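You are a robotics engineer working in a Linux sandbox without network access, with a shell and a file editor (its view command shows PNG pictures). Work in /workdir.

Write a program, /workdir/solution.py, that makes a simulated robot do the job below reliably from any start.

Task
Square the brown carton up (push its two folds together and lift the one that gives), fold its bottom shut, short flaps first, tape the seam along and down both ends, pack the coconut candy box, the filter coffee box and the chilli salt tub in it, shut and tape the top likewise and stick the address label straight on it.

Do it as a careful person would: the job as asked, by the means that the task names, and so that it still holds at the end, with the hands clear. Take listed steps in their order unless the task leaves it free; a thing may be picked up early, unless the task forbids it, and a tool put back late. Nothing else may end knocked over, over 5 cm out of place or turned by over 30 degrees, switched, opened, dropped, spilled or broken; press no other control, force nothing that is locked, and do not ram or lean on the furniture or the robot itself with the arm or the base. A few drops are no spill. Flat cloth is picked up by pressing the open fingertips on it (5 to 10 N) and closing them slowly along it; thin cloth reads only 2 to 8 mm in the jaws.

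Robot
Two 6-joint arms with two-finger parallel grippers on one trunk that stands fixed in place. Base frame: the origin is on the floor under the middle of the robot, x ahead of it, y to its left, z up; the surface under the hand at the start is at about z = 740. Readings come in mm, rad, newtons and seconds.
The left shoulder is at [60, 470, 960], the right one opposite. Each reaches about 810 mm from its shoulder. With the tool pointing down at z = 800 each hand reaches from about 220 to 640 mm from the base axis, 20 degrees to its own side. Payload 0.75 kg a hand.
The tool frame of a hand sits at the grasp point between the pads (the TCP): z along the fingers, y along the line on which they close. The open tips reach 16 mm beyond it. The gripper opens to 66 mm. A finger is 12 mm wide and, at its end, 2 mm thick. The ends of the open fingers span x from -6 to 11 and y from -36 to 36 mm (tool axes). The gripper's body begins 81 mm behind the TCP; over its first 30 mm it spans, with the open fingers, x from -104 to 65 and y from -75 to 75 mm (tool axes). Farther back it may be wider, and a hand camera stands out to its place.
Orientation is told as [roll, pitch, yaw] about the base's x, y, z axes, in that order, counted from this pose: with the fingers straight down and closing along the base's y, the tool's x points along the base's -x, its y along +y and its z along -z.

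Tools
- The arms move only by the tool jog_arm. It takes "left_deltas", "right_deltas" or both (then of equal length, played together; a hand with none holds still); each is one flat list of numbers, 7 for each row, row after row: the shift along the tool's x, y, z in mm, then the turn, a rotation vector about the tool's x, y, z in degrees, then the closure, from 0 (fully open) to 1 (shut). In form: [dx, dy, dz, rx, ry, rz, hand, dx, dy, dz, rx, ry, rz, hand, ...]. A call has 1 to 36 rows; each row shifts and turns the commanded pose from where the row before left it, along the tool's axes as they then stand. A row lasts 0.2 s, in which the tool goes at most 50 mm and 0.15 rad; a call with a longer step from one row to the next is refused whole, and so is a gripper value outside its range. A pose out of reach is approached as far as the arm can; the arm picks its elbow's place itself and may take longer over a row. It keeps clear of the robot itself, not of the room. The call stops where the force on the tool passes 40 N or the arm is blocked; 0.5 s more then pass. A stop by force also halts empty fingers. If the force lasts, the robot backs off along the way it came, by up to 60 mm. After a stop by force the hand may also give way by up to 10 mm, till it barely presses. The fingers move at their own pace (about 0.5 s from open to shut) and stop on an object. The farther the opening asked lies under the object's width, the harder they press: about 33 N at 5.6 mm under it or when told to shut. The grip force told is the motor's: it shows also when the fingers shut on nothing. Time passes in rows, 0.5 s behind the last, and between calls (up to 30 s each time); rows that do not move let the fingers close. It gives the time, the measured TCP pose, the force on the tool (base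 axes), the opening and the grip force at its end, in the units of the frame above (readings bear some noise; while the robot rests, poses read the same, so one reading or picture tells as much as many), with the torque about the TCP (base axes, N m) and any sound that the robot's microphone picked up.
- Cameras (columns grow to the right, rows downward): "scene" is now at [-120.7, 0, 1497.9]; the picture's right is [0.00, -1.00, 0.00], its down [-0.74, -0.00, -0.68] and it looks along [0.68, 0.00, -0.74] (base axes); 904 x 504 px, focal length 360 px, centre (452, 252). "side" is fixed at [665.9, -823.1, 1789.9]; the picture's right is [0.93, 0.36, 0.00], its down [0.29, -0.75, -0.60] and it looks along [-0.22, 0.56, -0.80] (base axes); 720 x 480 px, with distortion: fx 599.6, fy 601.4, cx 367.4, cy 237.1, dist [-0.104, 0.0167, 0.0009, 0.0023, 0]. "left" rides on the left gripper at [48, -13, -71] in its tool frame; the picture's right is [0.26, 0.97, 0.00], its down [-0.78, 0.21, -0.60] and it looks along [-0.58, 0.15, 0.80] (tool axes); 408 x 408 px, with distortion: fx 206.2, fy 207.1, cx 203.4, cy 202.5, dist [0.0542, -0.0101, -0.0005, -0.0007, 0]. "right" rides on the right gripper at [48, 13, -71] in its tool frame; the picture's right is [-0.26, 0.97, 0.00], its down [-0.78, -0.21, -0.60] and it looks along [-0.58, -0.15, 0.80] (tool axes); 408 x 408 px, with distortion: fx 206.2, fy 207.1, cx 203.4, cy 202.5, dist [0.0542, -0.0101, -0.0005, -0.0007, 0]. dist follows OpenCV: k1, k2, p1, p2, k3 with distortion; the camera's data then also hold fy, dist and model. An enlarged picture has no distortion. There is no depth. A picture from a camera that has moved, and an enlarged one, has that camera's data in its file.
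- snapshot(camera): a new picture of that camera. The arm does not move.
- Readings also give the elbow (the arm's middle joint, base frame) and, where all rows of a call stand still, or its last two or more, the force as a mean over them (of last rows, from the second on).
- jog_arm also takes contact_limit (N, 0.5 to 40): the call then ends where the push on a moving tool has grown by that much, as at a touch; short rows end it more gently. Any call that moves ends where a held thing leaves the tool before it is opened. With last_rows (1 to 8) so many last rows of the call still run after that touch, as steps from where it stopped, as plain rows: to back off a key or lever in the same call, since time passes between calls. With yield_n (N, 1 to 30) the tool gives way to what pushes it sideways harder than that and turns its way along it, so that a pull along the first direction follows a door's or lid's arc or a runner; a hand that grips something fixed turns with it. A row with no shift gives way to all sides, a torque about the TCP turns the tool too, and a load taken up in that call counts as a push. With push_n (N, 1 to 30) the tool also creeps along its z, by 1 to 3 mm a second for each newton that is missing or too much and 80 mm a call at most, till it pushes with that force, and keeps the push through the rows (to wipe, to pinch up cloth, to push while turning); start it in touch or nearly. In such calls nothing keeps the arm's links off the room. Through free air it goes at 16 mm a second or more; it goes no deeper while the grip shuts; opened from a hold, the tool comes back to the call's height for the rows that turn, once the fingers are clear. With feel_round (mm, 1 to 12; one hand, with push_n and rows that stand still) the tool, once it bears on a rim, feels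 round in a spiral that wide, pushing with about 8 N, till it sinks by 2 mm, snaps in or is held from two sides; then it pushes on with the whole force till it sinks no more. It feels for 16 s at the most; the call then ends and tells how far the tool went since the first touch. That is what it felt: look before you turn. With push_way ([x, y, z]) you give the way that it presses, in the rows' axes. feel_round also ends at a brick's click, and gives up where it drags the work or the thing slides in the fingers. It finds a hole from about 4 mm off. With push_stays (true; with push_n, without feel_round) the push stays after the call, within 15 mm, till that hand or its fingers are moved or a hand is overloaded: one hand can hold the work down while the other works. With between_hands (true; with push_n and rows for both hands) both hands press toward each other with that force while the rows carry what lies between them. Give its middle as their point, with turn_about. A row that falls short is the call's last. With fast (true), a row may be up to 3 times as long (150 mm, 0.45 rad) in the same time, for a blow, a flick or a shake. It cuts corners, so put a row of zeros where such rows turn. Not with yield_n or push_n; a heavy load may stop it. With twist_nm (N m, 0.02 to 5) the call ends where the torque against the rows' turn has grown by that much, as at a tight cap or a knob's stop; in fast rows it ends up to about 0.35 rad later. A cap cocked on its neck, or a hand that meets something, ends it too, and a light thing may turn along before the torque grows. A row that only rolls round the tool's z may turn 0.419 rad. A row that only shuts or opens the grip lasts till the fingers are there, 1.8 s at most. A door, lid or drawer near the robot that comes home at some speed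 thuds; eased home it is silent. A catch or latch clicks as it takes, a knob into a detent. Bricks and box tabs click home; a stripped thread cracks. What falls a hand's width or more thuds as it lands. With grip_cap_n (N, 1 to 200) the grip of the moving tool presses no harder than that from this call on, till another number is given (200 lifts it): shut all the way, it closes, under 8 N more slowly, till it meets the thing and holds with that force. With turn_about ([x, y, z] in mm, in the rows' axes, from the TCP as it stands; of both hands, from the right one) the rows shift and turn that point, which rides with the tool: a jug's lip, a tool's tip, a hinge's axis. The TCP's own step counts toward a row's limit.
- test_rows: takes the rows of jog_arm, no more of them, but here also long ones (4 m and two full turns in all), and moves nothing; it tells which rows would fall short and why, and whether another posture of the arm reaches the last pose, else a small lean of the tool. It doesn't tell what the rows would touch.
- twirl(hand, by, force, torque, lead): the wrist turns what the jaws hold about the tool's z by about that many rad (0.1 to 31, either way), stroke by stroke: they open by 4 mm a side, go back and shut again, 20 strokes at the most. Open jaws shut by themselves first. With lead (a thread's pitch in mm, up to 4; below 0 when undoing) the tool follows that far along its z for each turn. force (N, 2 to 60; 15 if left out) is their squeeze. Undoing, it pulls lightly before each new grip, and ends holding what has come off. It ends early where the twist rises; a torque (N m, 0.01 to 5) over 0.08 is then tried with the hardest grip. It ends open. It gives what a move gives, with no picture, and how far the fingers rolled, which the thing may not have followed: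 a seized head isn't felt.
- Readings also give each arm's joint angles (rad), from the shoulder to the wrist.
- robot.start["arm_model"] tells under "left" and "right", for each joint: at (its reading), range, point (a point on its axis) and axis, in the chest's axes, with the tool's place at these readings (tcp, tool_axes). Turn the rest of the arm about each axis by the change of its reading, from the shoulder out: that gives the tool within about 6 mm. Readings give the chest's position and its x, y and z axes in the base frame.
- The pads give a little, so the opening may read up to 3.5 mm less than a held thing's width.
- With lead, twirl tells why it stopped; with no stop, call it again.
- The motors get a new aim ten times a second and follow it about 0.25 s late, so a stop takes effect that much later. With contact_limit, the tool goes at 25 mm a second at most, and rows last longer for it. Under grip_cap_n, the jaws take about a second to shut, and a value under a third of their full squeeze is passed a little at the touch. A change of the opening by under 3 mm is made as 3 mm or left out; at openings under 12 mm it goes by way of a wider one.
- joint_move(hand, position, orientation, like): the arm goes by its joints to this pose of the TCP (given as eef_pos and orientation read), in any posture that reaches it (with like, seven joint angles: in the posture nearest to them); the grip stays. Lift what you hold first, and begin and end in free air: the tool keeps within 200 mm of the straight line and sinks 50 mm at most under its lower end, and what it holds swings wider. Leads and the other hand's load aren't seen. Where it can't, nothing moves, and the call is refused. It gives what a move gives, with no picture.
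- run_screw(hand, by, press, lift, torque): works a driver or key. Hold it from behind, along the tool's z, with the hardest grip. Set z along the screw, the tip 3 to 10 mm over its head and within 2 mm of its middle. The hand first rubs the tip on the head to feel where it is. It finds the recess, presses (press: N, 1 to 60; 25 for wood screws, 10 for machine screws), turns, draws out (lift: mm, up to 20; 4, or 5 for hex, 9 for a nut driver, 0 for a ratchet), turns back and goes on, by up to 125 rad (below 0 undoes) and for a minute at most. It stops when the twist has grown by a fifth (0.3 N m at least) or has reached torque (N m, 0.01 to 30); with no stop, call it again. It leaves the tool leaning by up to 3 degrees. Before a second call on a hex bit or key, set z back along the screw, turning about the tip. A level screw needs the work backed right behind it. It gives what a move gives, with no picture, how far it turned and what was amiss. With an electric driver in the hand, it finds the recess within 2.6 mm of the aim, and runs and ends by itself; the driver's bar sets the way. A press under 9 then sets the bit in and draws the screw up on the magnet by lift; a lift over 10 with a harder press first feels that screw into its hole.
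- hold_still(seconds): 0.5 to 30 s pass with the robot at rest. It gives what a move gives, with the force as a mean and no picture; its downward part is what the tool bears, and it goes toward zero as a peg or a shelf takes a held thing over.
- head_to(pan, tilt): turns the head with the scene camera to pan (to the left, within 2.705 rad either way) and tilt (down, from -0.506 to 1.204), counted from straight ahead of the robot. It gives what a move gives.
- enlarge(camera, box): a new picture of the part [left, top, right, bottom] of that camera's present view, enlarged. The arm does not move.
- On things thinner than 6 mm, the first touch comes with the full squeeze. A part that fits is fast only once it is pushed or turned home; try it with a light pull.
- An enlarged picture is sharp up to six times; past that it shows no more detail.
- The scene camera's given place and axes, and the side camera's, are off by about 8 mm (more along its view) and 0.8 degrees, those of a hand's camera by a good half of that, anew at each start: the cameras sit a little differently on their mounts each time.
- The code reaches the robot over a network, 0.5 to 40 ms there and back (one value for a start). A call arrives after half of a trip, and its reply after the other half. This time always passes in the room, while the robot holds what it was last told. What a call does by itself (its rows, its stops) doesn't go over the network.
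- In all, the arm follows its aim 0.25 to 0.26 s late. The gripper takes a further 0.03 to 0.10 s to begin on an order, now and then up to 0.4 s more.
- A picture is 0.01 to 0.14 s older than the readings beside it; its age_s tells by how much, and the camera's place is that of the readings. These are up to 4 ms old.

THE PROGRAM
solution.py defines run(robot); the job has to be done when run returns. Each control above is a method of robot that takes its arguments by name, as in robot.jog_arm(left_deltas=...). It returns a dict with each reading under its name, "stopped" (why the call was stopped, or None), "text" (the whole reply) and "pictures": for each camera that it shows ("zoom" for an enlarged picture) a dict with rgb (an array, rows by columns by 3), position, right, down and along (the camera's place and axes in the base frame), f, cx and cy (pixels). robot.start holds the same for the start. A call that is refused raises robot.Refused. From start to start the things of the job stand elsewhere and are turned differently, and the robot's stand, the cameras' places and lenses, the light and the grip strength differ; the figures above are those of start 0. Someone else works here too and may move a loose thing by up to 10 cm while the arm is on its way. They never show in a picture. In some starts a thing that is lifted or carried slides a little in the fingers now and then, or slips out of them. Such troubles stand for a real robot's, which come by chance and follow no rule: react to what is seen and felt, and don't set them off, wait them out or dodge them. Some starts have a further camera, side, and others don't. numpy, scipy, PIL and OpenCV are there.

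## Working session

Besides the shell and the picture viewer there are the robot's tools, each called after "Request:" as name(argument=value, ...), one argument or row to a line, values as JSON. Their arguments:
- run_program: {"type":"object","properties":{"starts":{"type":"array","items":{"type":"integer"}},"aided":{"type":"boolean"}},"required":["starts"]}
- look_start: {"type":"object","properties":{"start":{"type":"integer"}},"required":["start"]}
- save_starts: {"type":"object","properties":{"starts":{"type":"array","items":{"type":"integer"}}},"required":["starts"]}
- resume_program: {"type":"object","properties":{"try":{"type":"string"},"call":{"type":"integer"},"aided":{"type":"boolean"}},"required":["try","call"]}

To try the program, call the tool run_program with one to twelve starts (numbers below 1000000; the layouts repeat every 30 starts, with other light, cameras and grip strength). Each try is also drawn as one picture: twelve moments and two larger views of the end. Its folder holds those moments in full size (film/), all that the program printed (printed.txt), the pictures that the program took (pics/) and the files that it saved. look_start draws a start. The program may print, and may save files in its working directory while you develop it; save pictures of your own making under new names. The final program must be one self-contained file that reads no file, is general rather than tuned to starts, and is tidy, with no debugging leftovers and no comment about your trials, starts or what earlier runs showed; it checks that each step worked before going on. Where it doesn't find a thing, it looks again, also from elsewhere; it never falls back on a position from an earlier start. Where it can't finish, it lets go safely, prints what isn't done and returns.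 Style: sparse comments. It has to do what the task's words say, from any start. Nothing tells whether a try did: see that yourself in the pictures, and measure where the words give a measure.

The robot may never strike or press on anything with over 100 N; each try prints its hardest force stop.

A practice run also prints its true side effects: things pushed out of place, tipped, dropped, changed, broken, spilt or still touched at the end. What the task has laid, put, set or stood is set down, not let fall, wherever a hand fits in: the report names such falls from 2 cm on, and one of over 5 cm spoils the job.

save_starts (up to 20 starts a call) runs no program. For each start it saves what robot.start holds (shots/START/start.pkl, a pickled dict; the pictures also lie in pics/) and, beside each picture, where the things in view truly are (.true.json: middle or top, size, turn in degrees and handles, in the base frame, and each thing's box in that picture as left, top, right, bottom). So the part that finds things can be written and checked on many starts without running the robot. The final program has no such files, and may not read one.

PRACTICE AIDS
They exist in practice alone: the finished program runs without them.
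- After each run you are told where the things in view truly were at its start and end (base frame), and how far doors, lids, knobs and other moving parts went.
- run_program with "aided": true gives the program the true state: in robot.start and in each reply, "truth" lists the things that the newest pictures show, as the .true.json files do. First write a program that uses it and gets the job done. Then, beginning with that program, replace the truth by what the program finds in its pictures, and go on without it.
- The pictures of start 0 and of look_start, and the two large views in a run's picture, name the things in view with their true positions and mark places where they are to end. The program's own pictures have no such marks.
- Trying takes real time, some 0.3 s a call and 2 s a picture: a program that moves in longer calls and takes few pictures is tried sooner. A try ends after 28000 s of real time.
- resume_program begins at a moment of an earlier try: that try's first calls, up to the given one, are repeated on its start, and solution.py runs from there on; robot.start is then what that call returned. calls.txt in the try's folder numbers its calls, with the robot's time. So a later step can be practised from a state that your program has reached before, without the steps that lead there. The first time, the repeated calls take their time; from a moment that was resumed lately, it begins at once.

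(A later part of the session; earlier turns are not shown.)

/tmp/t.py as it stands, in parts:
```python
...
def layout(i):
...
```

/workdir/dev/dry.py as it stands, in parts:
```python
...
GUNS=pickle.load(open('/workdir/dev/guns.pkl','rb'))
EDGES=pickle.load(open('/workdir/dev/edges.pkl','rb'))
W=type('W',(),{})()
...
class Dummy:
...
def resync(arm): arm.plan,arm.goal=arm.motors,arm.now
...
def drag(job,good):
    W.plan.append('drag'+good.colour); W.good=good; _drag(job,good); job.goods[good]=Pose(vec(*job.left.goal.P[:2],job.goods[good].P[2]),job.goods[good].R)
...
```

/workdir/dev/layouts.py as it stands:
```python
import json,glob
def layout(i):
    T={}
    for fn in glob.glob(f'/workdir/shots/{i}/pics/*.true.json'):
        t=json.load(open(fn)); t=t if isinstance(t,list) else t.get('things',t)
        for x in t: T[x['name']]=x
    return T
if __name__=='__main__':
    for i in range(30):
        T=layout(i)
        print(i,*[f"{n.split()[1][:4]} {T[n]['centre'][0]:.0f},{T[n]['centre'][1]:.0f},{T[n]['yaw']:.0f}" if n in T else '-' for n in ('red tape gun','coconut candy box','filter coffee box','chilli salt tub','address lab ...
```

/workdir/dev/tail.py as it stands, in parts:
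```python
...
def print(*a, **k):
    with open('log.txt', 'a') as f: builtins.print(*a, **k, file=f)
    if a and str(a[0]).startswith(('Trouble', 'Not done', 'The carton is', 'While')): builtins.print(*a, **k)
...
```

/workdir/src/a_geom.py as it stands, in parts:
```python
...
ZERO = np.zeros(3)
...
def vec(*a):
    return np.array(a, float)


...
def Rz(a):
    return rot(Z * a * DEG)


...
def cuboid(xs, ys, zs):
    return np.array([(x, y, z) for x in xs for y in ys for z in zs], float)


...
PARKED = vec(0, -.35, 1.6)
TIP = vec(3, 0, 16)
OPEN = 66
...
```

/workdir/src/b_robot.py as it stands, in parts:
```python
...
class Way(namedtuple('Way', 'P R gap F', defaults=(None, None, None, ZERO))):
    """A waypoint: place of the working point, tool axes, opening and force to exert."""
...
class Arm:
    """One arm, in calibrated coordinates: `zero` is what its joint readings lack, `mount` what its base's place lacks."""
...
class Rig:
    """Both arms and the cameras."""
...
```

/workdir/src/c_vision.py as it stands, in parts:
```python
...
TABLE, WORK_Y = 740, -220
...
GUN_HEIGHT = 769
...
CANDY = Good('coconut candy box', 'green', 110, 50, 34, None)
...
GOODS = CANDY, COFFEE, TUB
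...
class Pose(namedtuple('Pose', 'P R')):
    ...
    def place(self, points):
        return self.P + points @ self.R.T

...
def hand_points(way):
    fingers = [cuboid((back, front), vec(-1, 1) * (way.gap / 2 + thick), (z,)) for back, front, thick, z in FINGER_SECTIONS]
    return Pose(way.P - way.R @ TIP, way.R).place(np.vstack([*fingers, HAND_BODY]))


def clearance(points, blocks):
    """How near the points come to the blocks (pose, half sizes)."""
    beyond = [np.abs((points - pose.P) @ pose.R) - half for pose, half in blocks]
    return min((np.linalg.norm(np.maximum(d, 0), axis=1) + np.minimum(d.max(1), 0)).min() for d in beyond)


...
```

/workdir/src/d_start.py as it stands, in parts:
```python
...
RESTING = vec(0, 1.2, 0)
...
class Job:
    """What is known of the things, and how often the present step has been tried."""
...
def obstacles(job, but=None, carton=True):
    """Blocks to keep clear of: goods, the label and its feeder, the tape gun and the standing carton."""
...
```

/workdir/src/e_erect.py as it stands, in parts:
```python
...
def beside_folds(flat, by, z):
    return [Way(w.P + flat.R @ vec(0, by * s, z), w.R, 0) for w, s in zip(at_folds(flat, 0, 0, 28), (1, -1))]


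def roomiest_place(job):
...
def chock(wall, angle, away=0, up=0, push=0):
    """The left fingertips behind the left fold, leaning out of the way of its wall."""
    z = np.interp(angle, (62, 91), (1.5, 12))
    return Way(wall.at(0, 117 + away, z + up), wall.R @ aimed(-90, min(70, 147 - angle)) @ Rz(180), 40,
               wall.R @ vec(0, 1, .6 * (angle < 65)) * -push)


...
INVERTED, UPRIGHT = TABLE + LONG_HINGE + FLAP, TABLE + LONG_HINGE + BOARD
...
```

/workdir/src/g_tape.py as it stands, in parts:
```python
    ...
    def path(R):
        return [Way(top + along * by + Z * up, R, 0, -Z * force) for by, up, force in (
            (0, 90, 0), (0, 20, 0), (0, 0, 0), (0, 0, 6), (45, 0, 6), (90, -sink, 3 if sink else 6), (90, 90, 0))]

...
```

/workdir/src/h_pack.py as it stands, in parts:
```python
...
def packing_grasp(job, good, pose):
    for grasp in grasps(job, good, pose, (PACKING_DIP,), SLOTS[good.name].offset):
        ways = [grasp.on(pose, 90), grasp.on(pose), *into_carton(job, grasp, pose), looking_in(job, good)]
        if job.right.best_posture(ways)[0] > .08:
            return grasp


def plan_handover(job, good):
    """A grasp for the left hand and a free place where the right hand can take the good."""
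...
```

View /workdir/v/m.png

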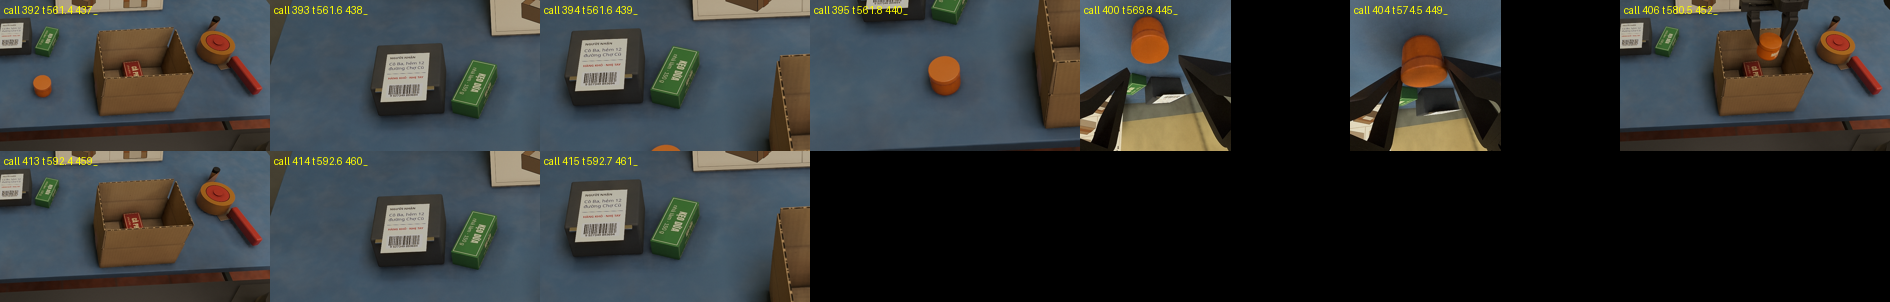

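```bash
cd /workdir && grep -H "Trouble squaring" runs/{08[6-9],09*,1*}_start*/printed.txt 2>/dev/null | sed 's/runs.//; s/.printed.txt:Trouble squaring the carton up//' | cut -c1-120; cat > dev/plans.py <<'E'
import sys; sys.path.insert(0,'/workdir/dev')
import dry as D
from dry import *
def setup(i,seed=0,box=True):
    T=layout(i); W.rng=np.random.default_rng(seed*100+i); W.notes={}; W.n=0; W.seen=0; W.spread=(10,4); W.plan=[]; W.step='6pack'
    rig=Rig.__new__(Rig); rig.arms=[]
    for side in('left','right'):
        a=Arm.__new__(Arm); a.rig,a.side,a.zero,a.mount,a.point,a.load,a.gap=rig,side,np.zeros(6),ZERO,TIP,(ZERO,ZERO),OPEN
        a.outward=Y if side=='left' else -Y; a.goal=Way(gap=OPEN); a.held=None; a.motors=np.r_[PARKED,RESTING]; a.resync(); rig.arms.append(a)
    rig.left,rig.right=rig.arms; rig.wide=Dummy(); rig.wide.origin=vec(-120,0,1498)
    job=W.job=Job(rig); c=T['brown carton inside']; yaw=c['yaw']+90
    W.flat=Pose(vec(*c.get('top',c.get('centre'))[:2],TABLE)+Rz(yaw)@X*45,Rz(yaw))
    job.edge=EDGES.get(i,255); job.work=vec(np.clip(job.edge+90,365,410),WORK_Y,TABLE)
    g=GUNS[i]; job.gun_home=job.gun_left=Pose(vec(g[0],g[1],GUN_HEIGHT),Rz(g[2]))
    job.goods={g:Pose(vec(*T[g.name]['centre']),Rz(T[g.name]['yaw'])) for g in GOODS}
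    l=T['address label']; job.label=Pose(vec(*l['centre']),Rz(l['yaw']+90))
    if box: job.box=Pose(vec(*job.work[:2],UPRIGHT),np.eye(3))
    return job
if __name__=='__main__':
    for dy in (0,3,6):
        job=setup(26); p=job.goods[CANDY]; job.goods={CANDY:Pose(p.P+vec(-3,dy,0),p.R)}
        print(dy,bool(packing_grasp(job,CANDY,job.goods[CANDY])),bool(plan_handover(job,CANDY)))
        try: D.drag(job,CANDY); print('  drag to',job.goods[CANDY].P.round(),bool(packing_grasp(job,CANDY,job.goods[CANDY])),bool(plan_handover(job,CANDY)))
        except Failed as e: print(e)
    for i in range(30):
        job=setup(i,box=False); P=roomiest_place(job); flat=Pose(P,np.eye(3))
        hands=[beside_folds(flat,12,0)[0],chock(flat,0,12),chock(flat,91),chock(flat,91,30,1)]
        pts=np.vstack([hand_points(w) for w in hands]); ob=obstacles(job)
        print(i,P[:2],'left hand: goods',[round(clearance(pts,[b])) for b in ob[:3]],'feeder',round(clearance(pts,ob[3:5])),'| right: gun',round(clearance(hand_points(beside_folds(flat,12,0)[1]),ob[5:])), 'outline',round(clearance(flat.place(cuboid(range(-131, 132, 26), (113, -274), (5,))),ob)))
E
python3 dev/plans.py; grep -c "drag" runs/*/log.txt 2>/dev/null | grep -v ":0" | head
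```

```text
086_start13: the carton is not square.
086_start13: the left arm has no way through [[214.0, -187.0, 836.0], [226.0, -186.0, 742.0], [226.0, -186.0, 742.0], [2
086_start13: the left arm has no way through [[214.0, -188.0, 836.0], [226.0, -187.0, 742.0], [226.0, -187.0, 742.0], [2
086_start14: the carton is not square.
086_start14: the right arm has no way through [[627.0, -86.0, 900.0], [586.0, -88.0, 817.0], [566.0, -89.0, 844.0], [546
094_start13: stopped in row 4 (right hand): the force on the tool passed its limit at 40 N (the readings are from after 
116_start226: stopped in row 2 (right hand): the force on the tool passed its limit at 40 N (the readings are from after
118_start236: stopped in row 23 (left hand): the force on the tool passed its limit at 40 N (the readings are from after
118_start236: stopped in row 7 (left hand): the force on the tool passed its limit at 40 N (the readings are from after 
118_start236: stopped in row 10 (left hand): the force on the tool passed its limit at 44 N (the readings are from after
0 False False
  drag to [485.  10. 757.] False True
3 False False
  drag to [485.  13. 757.] False True
6 False False
  drag to [485.  16. 757.] False True
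0 [ 335. -135.] left hand: goods [15, 112, 13] feeder 8 | right: gun 18 outline 13
1 [ 365. -180.] left hand: goods [12, 8, 95] feeder 46 | right: gun 8 outline 11
2 [ 375. -160.] left hand: goods [1, 7, 109] feeder 43 | right: gun 18 outline 0
3 [364. -90.] left hand: goods [18, 54, 7] feeder 71 | right: gun 24 outline 47
4 [379. -60.] left hand: goods [31, 11, 31] feeder 64 | right: gun 48 outline 68
5 [ 375. -130.] left hand: goods [6, 11, 55] feeder 39 | right: gun 8 outline 34
6 [376. -95.] left hand: goods [12, 18, 151] feeder 97 | right: gun 8 outline 10
7 [ 395. -170.] left hand: goods [11, 13, 108] feeder 19 | right: gun 14 outline 44
8 [ 378. -115.] left hand: goods [12, 128, 19] feeder 62 | right: gun 14 outline 29
9 [ 377. -135.] left hand: goods [12, 32, 27] feeder 23 | right: gun 15 outline 26
10 [ 352. -115.] left hand: goods [20, 91, 155] feeder 82 | right: gun 24 outline 35
11 [ 420. -140.] left hand: goods [15, 66, 20] feeder 99 | right: gun 44 outline 85
12 [ 355. -160.] left hand: goods [8, 80, 126] feeder 42 | right: gun 7 outline 23
13 [ 355. -155.] left hand: goods [32, 57, 5] feeder 31 | right: gun 7 outline 33
14 [ 375. -105.] left hand: goods [12, 88, 41] feeder 23 | right: gun 14 outline 62
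15 [ 354. -130.] left hand: goods [10, 24, 54] feeder 99 | right: gun 9 outline 29
16 [ 372. -130.] left hand: goods [24, 71, 90] feeder 51 | right: gun 26 outline 56
17 [ 347. -160.] left hand: goods [76, 9, 46] feeder 117 | right: gun 47 outline 19
18 [378. -85.] left hand: goods [19, 51, 18] feeder 77 | right: gun 17 outline 30
19 [ 345. -140.] left hand: goods [76, 69, 5] feeder 80 | right: gun 8 outline 20
20 [ 347. -175.] left hand: goods [23, 125, 85] feeder 189 | right: gun 26 outline 28
21 [ 371. -160.] left hand: goods [8, 7, 123] feeder 64 | right: gun 16 outline 32
22 [ 350. -170.] left hand: goods [16, 81, 111] feeder 87 | right: gun 16 outline 25
23 [ 380. -115.] left hand: goods [81, 18, 20] feeder 60 | right: gun 18 outline 38
24 [ 371. -210.] left hand: goods [13, 94, 174] feeder 155 | right: gun 9 outline 6
25 [ 375. -130.] left hand: goods [6, 88, 20] feeder 11 | right: gun 8 outline 57
26 [ 374. -170.] left hand: goods [69, 6, 117] feeder 68 | right: gun 19 outline 32
27 [ 335. -215.] left hand: goods [12, 216, 122] feeder 11 | right: gun 29 outline 14
28 [365. -80.] left hand: goods [17, 92, 90] feeder 79 | right: gun 19 outline 51
29 [ 377. -115.] left hand: goods [14, 88, 19] feeder 32 | right: gun 38 outline 34
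```

```bash
cd /workdir && cmp solution.py keep/sol_118.py && echo same && wc -l solution.py && grep -c DEV solution.py; awk 'length>130' solution.py | wc -l; ls runs | tail -5
```

```text
same
2195 solution.py
0
0
118_start237
118_start238
118_start239
118_start240
118_start241
```

```bash
cd /workdir && cat src/h_pack.py
```

```text
# ---------------------------------------------------------------- packing

BITE, PACKING_DIP, FLOOR = 16, 65, -SHORT_HINGE

# The right end stays empty, for the short flap there is bent far in.
Slot = namedtuple('Slot', 'x y azimuth roll offset')
SLOTS = {CANDY.name: Slot(27, 60, 0, 14, 14), TUB.name: Slot(-49, -8, 180, 0, 0), COFFEE.name: Slot(32, -8, 0, 0, 0)}


def footprint(good, pose):
    return pose.place(cuboid(np.linspace(-.5, .5, 7) * good.length, np.linspace(-.5, .5, 3) * good.width, (0,)))


class Grasp(namedtuple('Grasp', 'good turn dip offset')):
    """How the fingers take a good across its width."""

    def on(self, pose, up=0, gap=OPEN):
        P = pose.at(*Rz(self.turn) @ vec(self.offset, 0, self.good.height / 2 - BITE))
        return Way(P + Z * up, pose.R @ aimed(self.turn, self.dip), gap)


def grasps(job, good, pose, dips, offset=0):
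    """The grasps that have room, the roomiest first."""
    options = [Grasp(good, turn, dip, offset) for dip in dips for turn in range(0, 360, 30 if good.axis == 'z' else 180)]
    rooms = {g: min(clearance(hand_points(g.on(pose, up)), obstacles(job, good)) for up in (0, 30, 60)) for g in options}
    return sorted((g for g in options if rooms[g] > 1), key=lambda g: -min(rooms[g], 8))


def into_carton(job, grasp, pose):
    box, (x, y, azimuth, roll, _) = job.box, SLOTS[grasp.good.name]
    R = box.R @ Rx(roll) @ aimed(azimuth, PACKING_DIP)
    low = FLOOR + grasp.good.height - BITE + 2 + roll / 3
    stops = (x / 2, y / 4, 185), (x * .7, y * .4, 100), (x * .9, y * .4, 42), (x, y * .8, low + 42), (x, y, low)
    lifted = grasp.on(pose, 90, 0)
    beside = box.at(10, 205, 185) if pose.P[1] > box.P[1] + 205 else vec(*pose.P[:2], box.P[2] + 185)
    return [lifted, Way(beside, lifted.towards(Way(ZERO, R), 2)[0].R, 0)] + [Way(box.at(*stop), R, 0) for stop in stops]


def looking_in(job, good):
    azimuth = SLOTS[good.name].azimuth
    return Way(job.box.at(15 * cos(azimuth), 0, 180), aimed(azimuth - 10, 103), OPEN)


def packing_grasp(job, good, pose):
    for grasp in grasps(job, good, pose, (PACKING_DIP,), SLOTS[good.name].offset):
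        ways = [grasp.on(pose, 90), grasp.on(pose), *into_carton(job, grasp, pose), looking_in(job, good)]
        if job.right.best_posture(ways)[0] > .08:
            return grasp


def plan_handover(job, good):
    """A grasp for the left hand and a free place where the right hand can take the good."""
    pose, blocks = job.goods[good], obstacles(job, good)
    options = [g for g in grasps(job, good, pose, (85, 70, 55, 45))
               if job.left.best_posture([g.on(pose, 90), g.on(pose)])[0] > .08]
    places = [(x, y, yaw) for x in range(300, 521, 25) for y in range(-20, 171, 25) for yaw in (0, 30, 60) if x > job.edge + 50]
    for x, y, yaw in sorted(places, key=lambda p: math.hypot(p[0] - job.work[0], p[1] - 50) + abs(p[2] - 30)):
        there = Pose(vec(x, y, pose.P[2]), Rz(yaw))
        if not options or clearance(footprint(good, there), blocks) < 22 or not packing_grasp(job, good, there):
            continue
        for grasp in options:
            for turn in (0, -60) if good.axis == 'z' else (0, 180):
                place = Pose(there.P, there.R @ Rz(turn - grasp.turn))
                ways = [grasp.on(pose, 90), grasp.on(pose), grasp.on(pose, 90), grasp.on(place, 90), grasp.on(place)]
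                if clearance(hand_points(ways[-1]), blocks) > 5 and job.left.best_posture(ways)[0] > .08:
                    return grasp, place


def in_place(arm, good, pose, leeway):
    seen, quality = fit_good(arm.look(), good, around(pose, 12), TABLE, ['table'])
    print('close', arm.side, good.colour, (seen.P - pose.P).round(1)[:2], round(wrap(seen.yaw - pose.yaw), 1), round(quality, 2), truth_good(arm, good, pose))  # DEV
    return quality > .5 and norm(seen.P - pose.P) < leeway and abs(wrap(seen.yaw - pose.yaw)) < .6 * leeway


def has_in_fingers(arm, good):
    return min(abs(arm.gap + 1.5 - size) for size in (good.width, good.height)) < 4


def pick(job, arm, grasp, entry, onward):
    """Take the good, if the hand's camera still finds it in its place."""
    good, pose = grasp.good, job.goods[grasp.good]
    arm.enter([entry.opened(OPEN), grasp.on(pose, 90), grasp.on(pose)] + onward)
    arm.go(grasp.on(pose, 90), grasp.on(pose, 42), step=20)
    if not in_place(arm, good, pose, 23):
        raise Failed(f'the {good.name} has been moved')
    arm.go(grasp.on(pose, 26), grasp.on(pose, 8), step=8)
    if arm.now.P[2] - arm.goal.P[2] < 5:
        arm.go(grasp.on(pose), step=8)
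        arm.grip(0, grip_cap_n=10)
    print('gripped', grasp[1:], lags(job))  # DEV
    if not has_in_fingers(arm, good) or not in_place(arm, good, pose, 38):
        arm.grip(OPEN)
        raise Failed(f'the {good.name} is not well in the fingers')


@contextmanager
def carrying(arm, good, ways):
    """Let go of the good afterwards; if it got no farther than half way, take it back to its place first."""
    start = arm.goal
    arm.load = TIP, Z * 1.2
    arm.mind(good.name)
    try:
        yield
    except Failed:
        if arm.held and arm.now.P[2] > ways[-1].P[2] + 25:
            arm.go(Way(vec(*arm.now.P[:2], ways[1].P[2])), ways[1], ways[0], start, step=15)
        raise
    finally:
        print('carried', lags(arm), truth_good(arm, good, Pose(ways[-1].P, np.eye(3))), truth_box(arm)[:30])  # DEV
        arm.load = ZERO, ZERO
        arm.grip(min(OPEN, max(arm.gap, good.width) + 12))


def put_in(job, grasp, pose):
    right, good = job.right, grasp.good
    ways = into_carton(job, grasp, pose)
    pick(job, right, grasp, ways[1], ways + [looking_in(job, good)])
    job.carried = good
    with carrying(right, good, ways):
        right.go(*ways[:3], step=22)
        see_box(job, STRAIGHT)
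        ways = into_carton(job, grasp, pose)
        if right.room(right.plan, ways[2:]) < 0:
            raise Failed('the carton has been moved out of reach')
        right.go(*ways[2:-2], step=22)
        right.go(*ways[-2:], step=12)
        if has_in_fingers(right, good):
            job.packed, job.carried = job.packed + [good], None
    right.go(*[way.opened(right.goal.gap) for way in ways[-2:1:-1]], step=20)
    if job.carried:
        look_inside(job, good)


def hand_over(job, grasp, place):
    left, good = job.left, grasp.good
    ways = [grasp.on(job.goods[good], 90, 0)] + [grasp.on(place, up, 0) for up in (90, 15, -1)]
    pick(job, left, grasp, ways[0], ways)
    job.goods[good] = place
    with carrying(left, good, ways):
        left.go(*ways[:-2], step=22)
        left.go(*ways[-2:], step=12)
    left.shift(Z * 90, step=20)


def drag(job, good):
    """Slide a good that is hemmed in to where it has more room, under the fingertips."""
    left, pose, blocks = job.left, job.goods[good], obstacles(job, good)

    def worth(shift):
        rooms = [clearance(footprint(good, pose) + shift * u, blocks) for u in (.25, .5, .75, 1)]
        end = pose.P + shift
        free = min(rooms) > 0 and end[0] > job.edge + 50
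        return free, min(rooms[-1], 70) - norm(end[:2] - (job.work[0], 170)) / 5

    shift = max((Rz(a) @ X * length for a in range(0, 360, 20) for length in (45, 90)), key=worth)
    top = Way(pose.at(0, 0, good.height / 2), aimed(heading(pose.P - SHOULDER['left']), 62), 16)
    path = [top.moved(Z * 15), top.pushing(-Z * 5), top.moved(shift).pushing(unit(shift) * 2 - Z * 5), top.moved(shift + Z * 20)]
    left.enter([top.moved(Z * 90)] + path)
    left.go(*path, step=10)


def look_inside(job, good):
    """Count the good as packed if the carton shows more of its colour from above than the others account for."""
    right, box, view = job.right, job.box, looking_in(job, good)
    if right.parked:
        right.enter([view.moved(Z * 20), view])
    right.go(view)
    sight = right.look()
    Image.fromarray(sight.rgb).save(f'in{job.rig.n}.png')  # DEV

    def colour(g):
        return 'green' if g.colour == 'green' else 'warm'

    def top(g):
        return g.length * g.width * (math.pi / 4 if g.axis == 'z' else 1)

    inside = sight.draw([box.place(cuboid((-80, 80), (-110, 110), (FLOOR, FLOOR + 55)))]) > 0
    shown = sum(area for area, _ in sight.blobs(sight.colour(colour(good)) & inside, box.P[2] + FLOOR + 40, 300))
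    print('inside', good.colour, round(shown), [round(top(g)) for g in job.packed + [good]], truth_good(job, good, box))  # DEV
    if shown > sum(top(g) for g in job.packed if colour(g) == colour(good)) + .4 * top(good):
        job.packed.append(good)
    job.carried = None


def pack_next(job):
    """Pack the first good that can be got at, or bring it nearer to that."""
    for good, pose in job.goods.items():
        if grasp := packing_grasp(job, good, pose):
            return put_in(job, grasp, pose)
        if plan := plan_handover(job, good):
            return hand_over(job, *plan)
    drag(job, next(iter(job.goods)))


def pack(job):
    if job.carried:
        see_box(job, STRAIGHT)
        look_inside(job, job.carried)
    for _ in range(12):
        job.rig.withdraw()
        if len(job.packed) == len(GOODS):
            return
        centred(job, STRAIGHT)
        see_label(job)
        see_goods(job)
        pack_next(job)
    raise Failed('the goods did not get into the carton')
```

```bash
cd /workdir && cat src/b_robot.py
```

```text
# ---------------------------------------------------------------- motion

class Way(namedtuple('Way', 'P R gap F', defaults=(None, None, None, ZERO))):
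    """A waypoint: place of the working point, tool axes, opening and force to exert."""

    def moved(self, shift):
        return self._replace(P=self.P + shift)

    def backed(self, by):
        return self.moved(-by * self.R[:, 2])

    def pushing(self, force):
        return self._replace(F=force)

    def opened(self, gap):
        return self._replace(gap=gap)

    def after(self, last):
        return Way(*(old if new is None else new for new, old in zip(self, last)))

    def towards(self, end, rows):
        turn = rotvec(self.R.T @ end.R)
        return [Way(self.P + (end.P - self.P) * u, self.R @ rot(turn * u), end.gap, self.F + (end.F - self.F) * u)
                for u in np.arange(1, rows + 1) / rows]


def raised(ways, by):
    return [way.moved(Z * by) for way in ways]


class Arm:
    """One arm, in calibrated coordinates: `zero` is what its joint readings lack, `mount` what its base's place lacks."""

    def __init__(self, rig, side, reply):
        self.rig, self.side = rig, side
        self.outward = Y if side == 'left' else -Y
        self.zero, self.mount, self.sense = np.zeros(6), ZERO, np.zeros(6)
        self.point, self.load = TIP, (ZERO, ZERO)
        self.goal, self.held = Way(gap=OPEN), None
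        self.table_colour = find_table_colour(reply['pictures'][side]['rgb'])
        self.read(reply)
        self.resync()

    def read(self, reply):
        self.motors = np.delete(vec(*reply[self.side + '_joint angles']), 2) * JOINT_SIGN[self.side]
        self.told = (vec(*reply[self.side + '_eef_pos']),
                     Rotation.from_euler('xyz', reply[self.side + '_orientation']).as_matrix() @ DOWN)
        self.gap = reply[self.side + '_grip_width']

    def way_at(self, q):
        p, R = chain(self.side, q)[:2]
        return Way(p + self.mount + R @ self.point, R, self.goal.gap)

    def tcp(self, way):
        return way.P - way.R @ self.point - self.mount, way.R

    @property
    def now(self):
        return self.way_at(self.motors + self.zero)

    @property
    def miss(self):
        return norm(self.now.P - self.goal.P)

    def resync(self):
        self.sent, self.plan, self.goal = self.told, self.motors + self.zero, self.now

    def work_with(self, point):
        self.goal = self.goal.moved(self.goal.R @ (point - self.point))
        self.point = point

    def rows_to(self, start, end, step, turn):
        shift = max(norm(end.P - start.P), norm(end.P - start.P - (end.R - start.R) @ self.point))
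        angle, force = norm(rotvec(start.R.T @ end.R)), norm(end.F - start.F)
        return max(1, math.ceil(max(shift / step, angle / turn, force / min(4, .4 * step))))

    def room(self, q, ways):
        """The least room (rad) that the joints keep on the way from q through the waypoints."""
        least, last = 1, self.way_at(q)
        for way in ways:
            way = way.after(last)
            for w in last.towards(way, self.rows_to(last, way, 20, .07)):
                following = nearest_posture(self.side, *self.tcp(w), q)
                if following is None:
                    return -9
                least = min(least, (following - LOW).min(), (HIGH - following).min(), .7 - np.abs(following - q).max())
                q = following
            last = way
        return least

    def best_posture(self, ways):
        options = [(self.room(q, ways), q) for q in postures(self.side, *self.tcp(ways[0]))]
        return max(options, key=lambda o: min(o[0], .3) + .02 * (o[1][4] > 0), default=(-9, None))

    def joints(self, way, q):
        q = nearest_posture(self.side, *self.tcp(way), q)
        if q is None or (q < LOW - .03).any() or (q > HIGH).any():
            raise Failed(f'the {self.side} arm cannot reach {way.P.round()}')
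        return q

    def row(self, way):
        """The next jog row; its aim leads the waypoint by what the soft joints will yield."""
        q = self.joints(way, self.plan)
        self.sense = np.clip(self.sense + (q - self.plan) / .01, -1, 1)
        self.plan, self.goal = q, way
        effort = torques(self.side, q, self.point, way.F) + torques(self.side, q, *self.load)
        p, R = chain(self.side, q - self.zero - lag(self.side, q, self.sense) + effort / STIFFNESS)[:2]
        p0, R0 = self.sent
        shift, turn = R0.T @ (p - p0), rotvec(R0.T @ R)
        shift, turn = shift / max(1, norm(shift) / 49.5), turn / max(1, norm(turn) / .148)
        self.sent = p0 + R0 @ shift, R0 @ rot(turn)
        return [float(v) for v in (*shift, *turn / DEG, 1 - way.gap / OPEN)]

    def look(self):
        """A picture of the hand's camera, placed by the calibrated joints."""
        picture = self.rig.call('enlarge', camera=self.side, box=[0, 0, 408, 408])['pictures']['zoom']
        sight = Sight(picture, np.zeros(6), self.table_colour)
        (p, R), now = self.told, self.now
        turn = now.R @ R.T
        sight.origin, sight.axes = now.P - now.R @ self.point + turn @ (sight.origin - p), sight.axes @ turn.T
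        return sight

    def go(self, *ways, **options):
        self.rig.play({self: ways}, **options)

    def shift(self, by, **options):
        self.go(Way(self.goal.P + by), **options)

    def grip(self, gap, **options):
        self.held = None
        self.go(self.goal.opened(gap), hold=3, **options)

    def mind(self, name):
        """From now on, notice if the fingers close further."""
        self.held = name, self.gap - 8

    def check_hold(self):
        if self.held and self.gap < self.held[1]:
            (name, _), self.held = self.held, None
            raise Failed(f'the {name} has slipped out of the fingers')

    def jump(self, q, splits=2):
        """Go to a posture by the joints, in halves if the whole move is refused."""
        p, R = chain(self.side, q - self.zero)[:2]
        try:
            reply = self.rig.call('joint_move', hand=self.side, position=p.tolist(),
                                  orientation=Rotation.from_matrix(R @ DOWN).as_euler('xyz').tolist(),
                                  like=np.insert((q - self.zero) * JOINT_SIGN[self.side], 2, 0).tolist())
        except Failed:
            print('refused', self.side, self.plan, q, splits)  # DEV
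            if not splits:
                raise
            self.jump((self.plan + q) / 2, splits - 1)
            return self.jump(q, splits - 1)
        if reply['stopped']:
            self.resync()
            raise Failed(f'the {self.side} arm was stopped: {reply["stopped"]}')
        self.sense = np.clip(self.sense + (q - self.plan) / .01, -1, 1)
        self.sent, self.plan, self.goal = (p, R), q, self.way_at(q)

    @property
    def parked(self):
        return np.abs(self.plan[:3] - PARKED).max() < .05

    def withdraw(self):
        """Stop pressing, draw the empty hand back and up, and park it."""
        self.load = ZERO, ZERO
        self.work_with(TIP)
        if self.parked:
            return
        here = self.now
        for back, up in ((30, 110), (60, 50), (80, 0), (0, 40)):
            way = here.backed(back).moved(Z * up)
            if self.room(self.plan, [here, way]) > 0:
                self.go(here, way, step=20)
                break
        else:
            self.rig.call('jog_arm', **{self.side + '_deltas': [0, 0, -20, 0, 0, 0, 1 - here.gap / OPEN] * 4})
            self.resync()
        self.park()

    def park(self):
        if not self.parked:
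            self.jump(np.r_[PARKED, self.plan[3:]])

    def enter(self, ways):
        """Come from the parking place to the first waypoint, in a posture that can follow the others."""
        room, q = self.best_posture(ways)
        if room < 0:
            raise Failed(f'the {self.side} arm has no way through {[w.P.round().tolist() for w in ways]}')
        self.park()
        self.jump(np.r_[PARKED, q[3:]])
        self.jump(q)
        self.go(ways[0])


class Rig:
    """Both arms and the cameras."""

    def __init__(self, robot):
        self.robot = robot
        self.left, self.right = self.arms = [Arm(self, side, robot.start) for side in ('left', 'right')]
        self.camera_error = np.zeros(6)
        self.wide = self.table_colour = None

    def call(self, tool, **arguments):
        try:
            reply = getattr(self.robot, tool)(**arguments)
        except self.robot.Refused as refusal:
            raise Failed(f'{tool} was refused: {refusal}') from None
        if 'left_eef_pos' in reply:
            for arm in self.arms:
                arm.read(reply)
        return reply

    def wait(self, seconds):
        self.call('hold_still', seconds=seconds)

    def play(self, paths, step=34, turn=.12, hold=0, **options):
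        """Move the arms through equally many waypoints each, at most `step` and `turn` a row."""
        arms, rows = list(paths), []
        last, qs = [arm.goal for arm in arms], [arm.plan for arm in arms]
        for ends in zip(*paths.values()):
            ends = [way.after(old) for way, old in zip(ends, last)]
            count = max(arm.rows_to(old, way, step, turn) for arm, old, way in zip(arms, last, ends))
            for ways in zip(*[old.towards(way, count) for old, way in zip(last, ends)]):
                following = [arm.joints(way, q) for arm, way, q in zip(arms, ways, qs)]
                parts = 1 + int(np.abs(np.subtract(following, qs)).max() / .22)
                rows += zip(*[old.towards(way, parts) for old, way in zip(last, ways)])
                last, qs = ways, following
        rows += [rows[-1]] * hold
        for _ in range(4 + len(rows) // 36):
            reply = self.call('jog_arm', **options, **{
                arm.side + '_deltas': [v for ways in rows[:36] for v in arm.row(ways[i])] for i, arm in enumerate(arms)})
            stop = reply['stopped'] or 'as far as the arm can' in reply['text'] and 'a pose is out of reach'
            lost = stop and 'left the tool' in stop
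            if lost and any(arm.held for arm in arms):
                self.wait(1)
            for arm in arms * bool(stop):
                arm.resync()
            for arm in arms:
                arm.check_hold()
            done = lost and re.search(r'row (\d+)', stop)
            if stop and not done:
                break
            rows = rows[min(int(done.group(1)), len(rows) - 1) if stop else 36:]
            if not rows:
                return
        raise Failed(stop)

    def settle(self, *arms, widest=math.inf):
        """Let the pressing hands go on until they bear on something with just their force, or are pried that far open."""
        for _ in range(8):
            misses = [unit(arm.goal.F) * ((arm.now.P - arm.goal.P) @ unit(arm.goal.F)) for arm in arms]
            if max(map(norm, misses)) < 1.5 or any(arm.gap > widest for arm in arms):
                break
            self.play({arm: [arm.goal.moved(miss)] for arm, miss in zip(arms, misses)})

    def both(self, *pairs, **options):
        self.play(dict(zip(self.arms, zip(*pairs))), **options)

    def enter(self, pairs):
        for arm, ways in zip(self.arms, zip(*pairs)):
            arm.enter(ways)

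    def park(self):
        for arm in self.arms:
            arm.park()

    def withdraw(self):
        for arm in self.arms:
            arm.withdraw()

    def face(self, pan, tilt):
        self.call('head_to', pan=pan, tilt=tilt)
        self.wide = Sight(self.call('snapshot', camera='scene')['pictures']['scene'], self.camera_error)

    def look(self, P, height):
        """An enlarged scene picture about a place, `height` mm high there."""
        wide = self.wide
        rows, columns = wide.rgb.shape[:2]
        half = vec(columns / rows, 1) * height * wide.scale(P) / 2
        u = wide.project(P)
        box = np.r_[np.maximum(u - half, 0), np.minimum(u + half, (columns, rows))]
        picture = self.call('enlarge', camera='scene', box=[int(v) for v in box])['pictures']['zoom']
        return Sight(picture, self.camera_error, self.table_colour)
```

```bash
cd /workdir && cat src/d_start.py; cat dev/plans.py; cat src/z_run.py
```

```text
# ---------------------------------------------------------------- finding the bearings

HEAD = -.06, .87
SHOWING = [(0, .4, 2.8, -.8, -1.5, -.8), (.1, -.2, 2.4, -1.7, -1.3, -.1), (-.1, .5, 1.9, -1.9, -1.5, -.2),
           (.7, .8, 1.3, -1.9, -1.2, .2), (1, .9, 1.1, -1.3, -1, -.1), (1, .7, 1.6, -.7, -.8, .2),
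           (1, .9, .8, 1.2, 1, -1.8), (.4, .1, 1.8, .6, 1.6, -1.8)]
EXPECTED_ERROR = np.r_[6, 6, 9, .01, .01, .01, np.tile(np.r_[vec(1.4, .6, .6, 3.5, .9, 3.5) * DEG, 3, 3, 3], 2)]
RESTING = vec(0, 1.2, 0)


def assume(rig, x):
    rig.camera_error, rig.left.zero, rig.left.mount, rig.right.zero, rig.right.mount = np.split(
        x * EXPECTED_ERROR, (6, 12, 15, 21))


def adjust(job):
    """Solve for the camera's mounting and the arms' errors, from the fingertips seen and the table touched."""
    rig = job.rig

    def misses(x):
        assume(rig, x)
        out = []
        for side, motors, gap, picture, finger, pixel in job.sightings:
            arm, sight = getattr(rig, side), Sight(picture, rig.camera_error)
            way = arm.way_at(motors + arm.zero)
            out += list((sight.project(way.P + way.R[:, 1] * finger * gap / 2) - pixel) / sight.scale(way.P))
        for side, motors in job.touches:
            arm = getattr(rig, side)
            way = arm.way_at(motors + arm.zero)
            out += [way.P[2] - 3 * abs(way.R[2, 0]) - TABLE] * 3
        return np.r_[out, x * .7]

    plans = [arm.plan - arm.zero for arm in rig.arms]
    for loss in ('soft_l1', 'cauchy'):
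        job.errors = least_squares(misses, job.errors, loss=loss, f_scale=3, max_nfev=12).x
    spread = np.median(np.abs(misses(job.errors)[:-len(job.errors)]))
    for arm, plan in zip(rig.arms, plans):
        arm.plan = plan + arm.zero
        arm.goal = arm.way_at(arm.plan)
    rig.wide.correct(rig.camera_error)
    print('cal', len(job.sightings), spread.round(2), rig.camera_error[:3].round(1), *[f'{(a.zero / DEG).round(1)} {a.mount.round(1)}' for a in rig.arms]) if job.touches else 0  # DEV
    return spread


def calibrate(job):
    """Show the fingertips to the scene camera in several postures."""
    rig = job.rig
    rig.park()
    rig.face(*HEAD)
    rig.table_colour = find_table_colour(rig.wide.rgb)
    shots = []
    for arm in rig.arms:
        poses = np.array(SHOWING) * JOINT_SIGN[arm.side]
        arm.jump(np.r_[PARKED, poses[0, 3:]])
        for q in poses:
            arm.jump(q)
            shots.append((arm, arm.motors, arm.gap, rig.look(arm.now.P, 280)))
        arm.park()
        arm.jump(np.r_[PARKED, RESTING])
    for reach in (70, 20, 6):
        job.sightings = []
        for arm, motors, gap, sight in shots:
            sight.correct(rig.camera_error)
            job.sightings += [(arm.side, motors, gap, dict(sight.picture, rgb=None), *tip)
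                              for tip in sight.fingertips(arm.way_at(motors + arm.zero).opened(gap), reach)]
        spread = adjust(job) if job.sightings else 9
    if spread > 2 or min(sum(s[0] == arm.side for s in job.sightings) for arm in rig.arms) < 7:
        raise Failed('the fingertips are not seen clearly')


def touch_table(job):
    """Lower both hands until they rest on the table, and correct the arms' heights by that."""
    rig = job.rig
    heights = {arm: [arm.now.P[2]] for arm in rig.arms}
    for _ in range(14):
        rig.play({arm: [arm.goal.moved(-Z * 2.5)] for arm in heights})
        for arm, zs in list(heights.items()):
            zs.append(arm.now.P[2])
            if len(zs) > 3 and zs[-4] - zs[-1] < 2.2:
                job.touches += [(arm.side, arm.motors)] * bool(zs[-1] < TABLE + 8.5)
                print('touch', arm.side, vec(*zs).round(1), 'aim', arm.goal.P[2].round(1), end='; ')  # DEV
                del heights[arm]
        if not heights:
            return adjust(job)
    raise Failed('the table is not felt')


def search(rig, find, near=None, height=260):
    """Look for a thing about the place where it should be, then everywhere, then with the arms and the head moved."""
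    if near is not None:
        try:
            return find(rig.look(near, height))
        except Failed:
            pass
    try:
        return find(rig.look(vec(430, -80, TABLE), 760))
    except Failed:
        pass
    for pan in (.3, -.4):
        rig.face(pan, HEAD[1])
        try:
            return find(rig.look(vec(430, 700 * pan, TABLE), 760))
        except Failed as failure:
            reason = failure
        finally:
            rig.face(*HEAD)
    raise reason


class Job:
    """What is known of the things, and how often the present step has been tried."""

    def __init__(self, rig):
        self.rig, self.left, self.right = rig, rig.left, rig.right
        self.edge = self.work = self.lying = self.box = self.flaps = self.label = None
        self.gun = self.gun_home = self.gun_left = self.carried = None
        self.goods, self.packed, self.sightings, self.touches = {}, [], [], []
        self.errors = np.zeros(len(EXPECTED_ERROR))
        self.folded, self.taped, self.tries = False, False, 0


def obstacles(job, but=None, carton=True):
    """Blocks to keep clear of: goods, the label and its feeder, the tape gun and the standing carton."""
    gun, label = job.gun_home, job.label
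    blocks = [(pose, vec(*good[2:5]) / 2) for good, pose in job.goods.items() if good != but]
    blocks += [(label, vec(58, 39, 4)), (Pose(label.at(26, 0, -35), label.R), vec(61, 62, 38)),
               (Pose(gun.at(0, -25, 0), gun.R), vec(155, 22, 18))]
    blocks += [(Pose(gun.at(*HUB), Rz(a)), vec(54, 22, 26)) for a in (0, 45, 90, 135)]
    return blocks + [(job.box, vec(88, 118, 135))] * bool(carton and job.box)


def see_flat(job):
    x, y, yaw = search(job.rig, find_flat)
    job.lying = vec(x, y, yaw, 2, 0)
    return Pose(vec(x, y, TABLE), Rz(yaw))


def see_label(job):
    near = job.label and job.label.P
    job.label = search(job.rig, lambda sight: find_label(sight, LABEL_HEIGHT, lambda p: p[1] > -50), near)
    return job.label


def see_goods(job):
    """Look for the goods that are not packed yet."""
    carton = job.box.place(carton_shape(90, STRAIGHT, SHUT)) if job.box else lying_shape(*job.lying)
    ignored = [*carton, job.gun_home.place(np.vstack([GUN_HANDLE, GUN_ROLL]))]
    known = {good.name: pose.P for good, pose in job.goods.items()}
    job.goods = dict(search(job.rig, lambda sight: find_good(sight, good, ignored), known.get(good.name))
                     for good in GOODS if all(good.name != other.name for other in job.packed))


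def survey(job):
    rig = job.rig
    calibrate(job)
    job.edge = search(rig, find_table_edge)
    job.work = vec(np.clip(job.edge + 90, 365, 410), WORK_Y, TABLE)
    job.gun_home = job.gun_left = search(rig, find_gun)
    see_flat(job)
    see_label(job)
    see_goods(job)
    compare(job); print('edge', job.edge)  # DEV
import sys; sys.path.insert(0,'/workdir/dev')
import dry as D
from dry import *
def setup(i,seed=0,box=True):
    T=layout(i); W.rng=np.random.default_rng(seed*100+i); W.notes={}; W.n=0; W.seen=0; W.spread=(10,4); W.plan=[]; W.step='6pack'
    rig=Rig.__new__(Rig); rig.arms=[]
    for side in('left','right'):
        a=Arm.__new__(Arm); a.rig,a.side,a.zero,a.mount,a.point,a.load,a.gap=rig,side,np.zeros(6),ZERO,TIP,(ZERO,ZERO),OPEN
        a.outward=Y if side=='left' else -Y; a.goal=Way(gap=OPEN); a.held=None; a.motors=np.r_[PARKED,RESTING]; a.resync(); rig.arms.append(a)
    rig.left,rig.right=rig.arms; rig.wide=Dummy(); rig.wide.origin=vec(-120,0,1498)
    job=W.job=Job(rig); c=T['brown carton inside']; yaw=c['yaw']+90
    W.flat=Pose(vec(*c.get('top',c.get('centre'))[:2],TABLE)+Rz(yaw)@X*45,Rz(yaw))
    job.edge=EDGES.get(i,255); job.work=vec(np.clip(job.edge+90,365,410),WORK_Y,TABLE)
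    g=GUNS[i]; job.gun_home=job.gun_left=Pose(vec(g[0],g[1],GUN_HEIGHT),Rz(g[2]))
    job.goods={g:Pose(vec(*T[g.name]['centre']),Rz(T[g.name]['yaw'])) for g in GOODS}
    l=T['address label']; job.label=Pose(vec(*l['centre']),Rz(l['yaw']+90))
    if box: job.box=Pose(vec(*job.work[:2],UPRIGHT),np.eye(3))
    return job
if __name__=='__main__':
    for dy in (0,3,6):
        job=setup(26); p=job.goods[CANDY]; job.goods={CANDY:Pose(p.P+vec(-3,dy,0),p.R)}
        print(dy,bool(packing_grasp(job,CANDY,job.goods[CANDY])),bool(plan_handover(job,CANDY)))
        try: D.drag(job,CANDY); print('  drag to',job.goods[CANDY].P.round(),bool(packing_grasp(job,CANDY,job.goods[CANDY])),bool(plan_handover(job,CANDY)))
        except Failed as e: print(e)
    for i in range(30):
        job=setup(i,box=False); P=roomiest_place(job); flat=Pose(P,np.eye(3))
        hands=[beside_folds(flat,12,0)[0],chock(flat,0,12),chock(flat,91),chock(flat,91,30,1)]
        pts=np.vstack([hand_points(w) for w in hands]); ob=obstacles(job)
        print(i,P[:2],'left hand: goods',[round(clearance(pts,[b])) for b in ob[:3]],'feeder',round(clearance(pts,ob[3:5])),'| right: gun',round(clearance(hand_points(beside_folds(flat,12,0)[1]),ob[5:])), 'outline',round(clearance(flat.place(cuboid(range(-131, 132, 26), (113, -274), (5,))),ob)))


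# ---------------------------------------------------------------- the job

STEPS = [('finding the things', survey, 2), ('squaring the carton up', square_up, 5), ('standing it bottom up', stand, 3),
         ('folding the bottom shut', shut, 4), ('taping the bottom', tape, 8), ('turning the carton upright', turn_over, 3),
         ('packing the goods', pack, 8), ('folding the top shut', shut, 4), ('taping the top', tape, 8),
         ('sticking the label on', stick_label, 4)]


def let_go(job):
    """Put the tape gun down if it is in the hand, and park both arms."""
    for _ in range(3):
        try:
            job.right.check_hold()
            if job.gun and job.right.held:
                clear_gun(job)
                put_gun_back(job)
            job.gun = None
            return job.rig.withdraw()
        except TROUBLES as failure:
            print('While letting go:', failure)
    with suppress(*TROUBLES):
        job.rig.park()


def attempt(job, name, step, tries):
    tries = min(tries, TRIES)  # DEV
    for job.tries in range(tries):
        try:
            step(job)
            return True
        except TROUBLES as failure:
            print(f'Trouble {name}: {failure}.')
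            trouble(job, failure)  # DEV
            let_go(job)
    return False


def run(robot):
    job = Job(Rig(robot))
    begin(job)  # DEV
    for done, step in enumerate(STEPS):
        if done < job.done: continue  # DEV
        if done >= LAST: return  # DEV
        if not attempt(job, *step):
            print('Not done:', ', '.join(name for name, _, _ in STEPS[done:]) + '.')
            return
        job.done = done + 1; mark(job, step[1].__name__)  # DEV
    print('The carton is packed, taped and labelled.')
```

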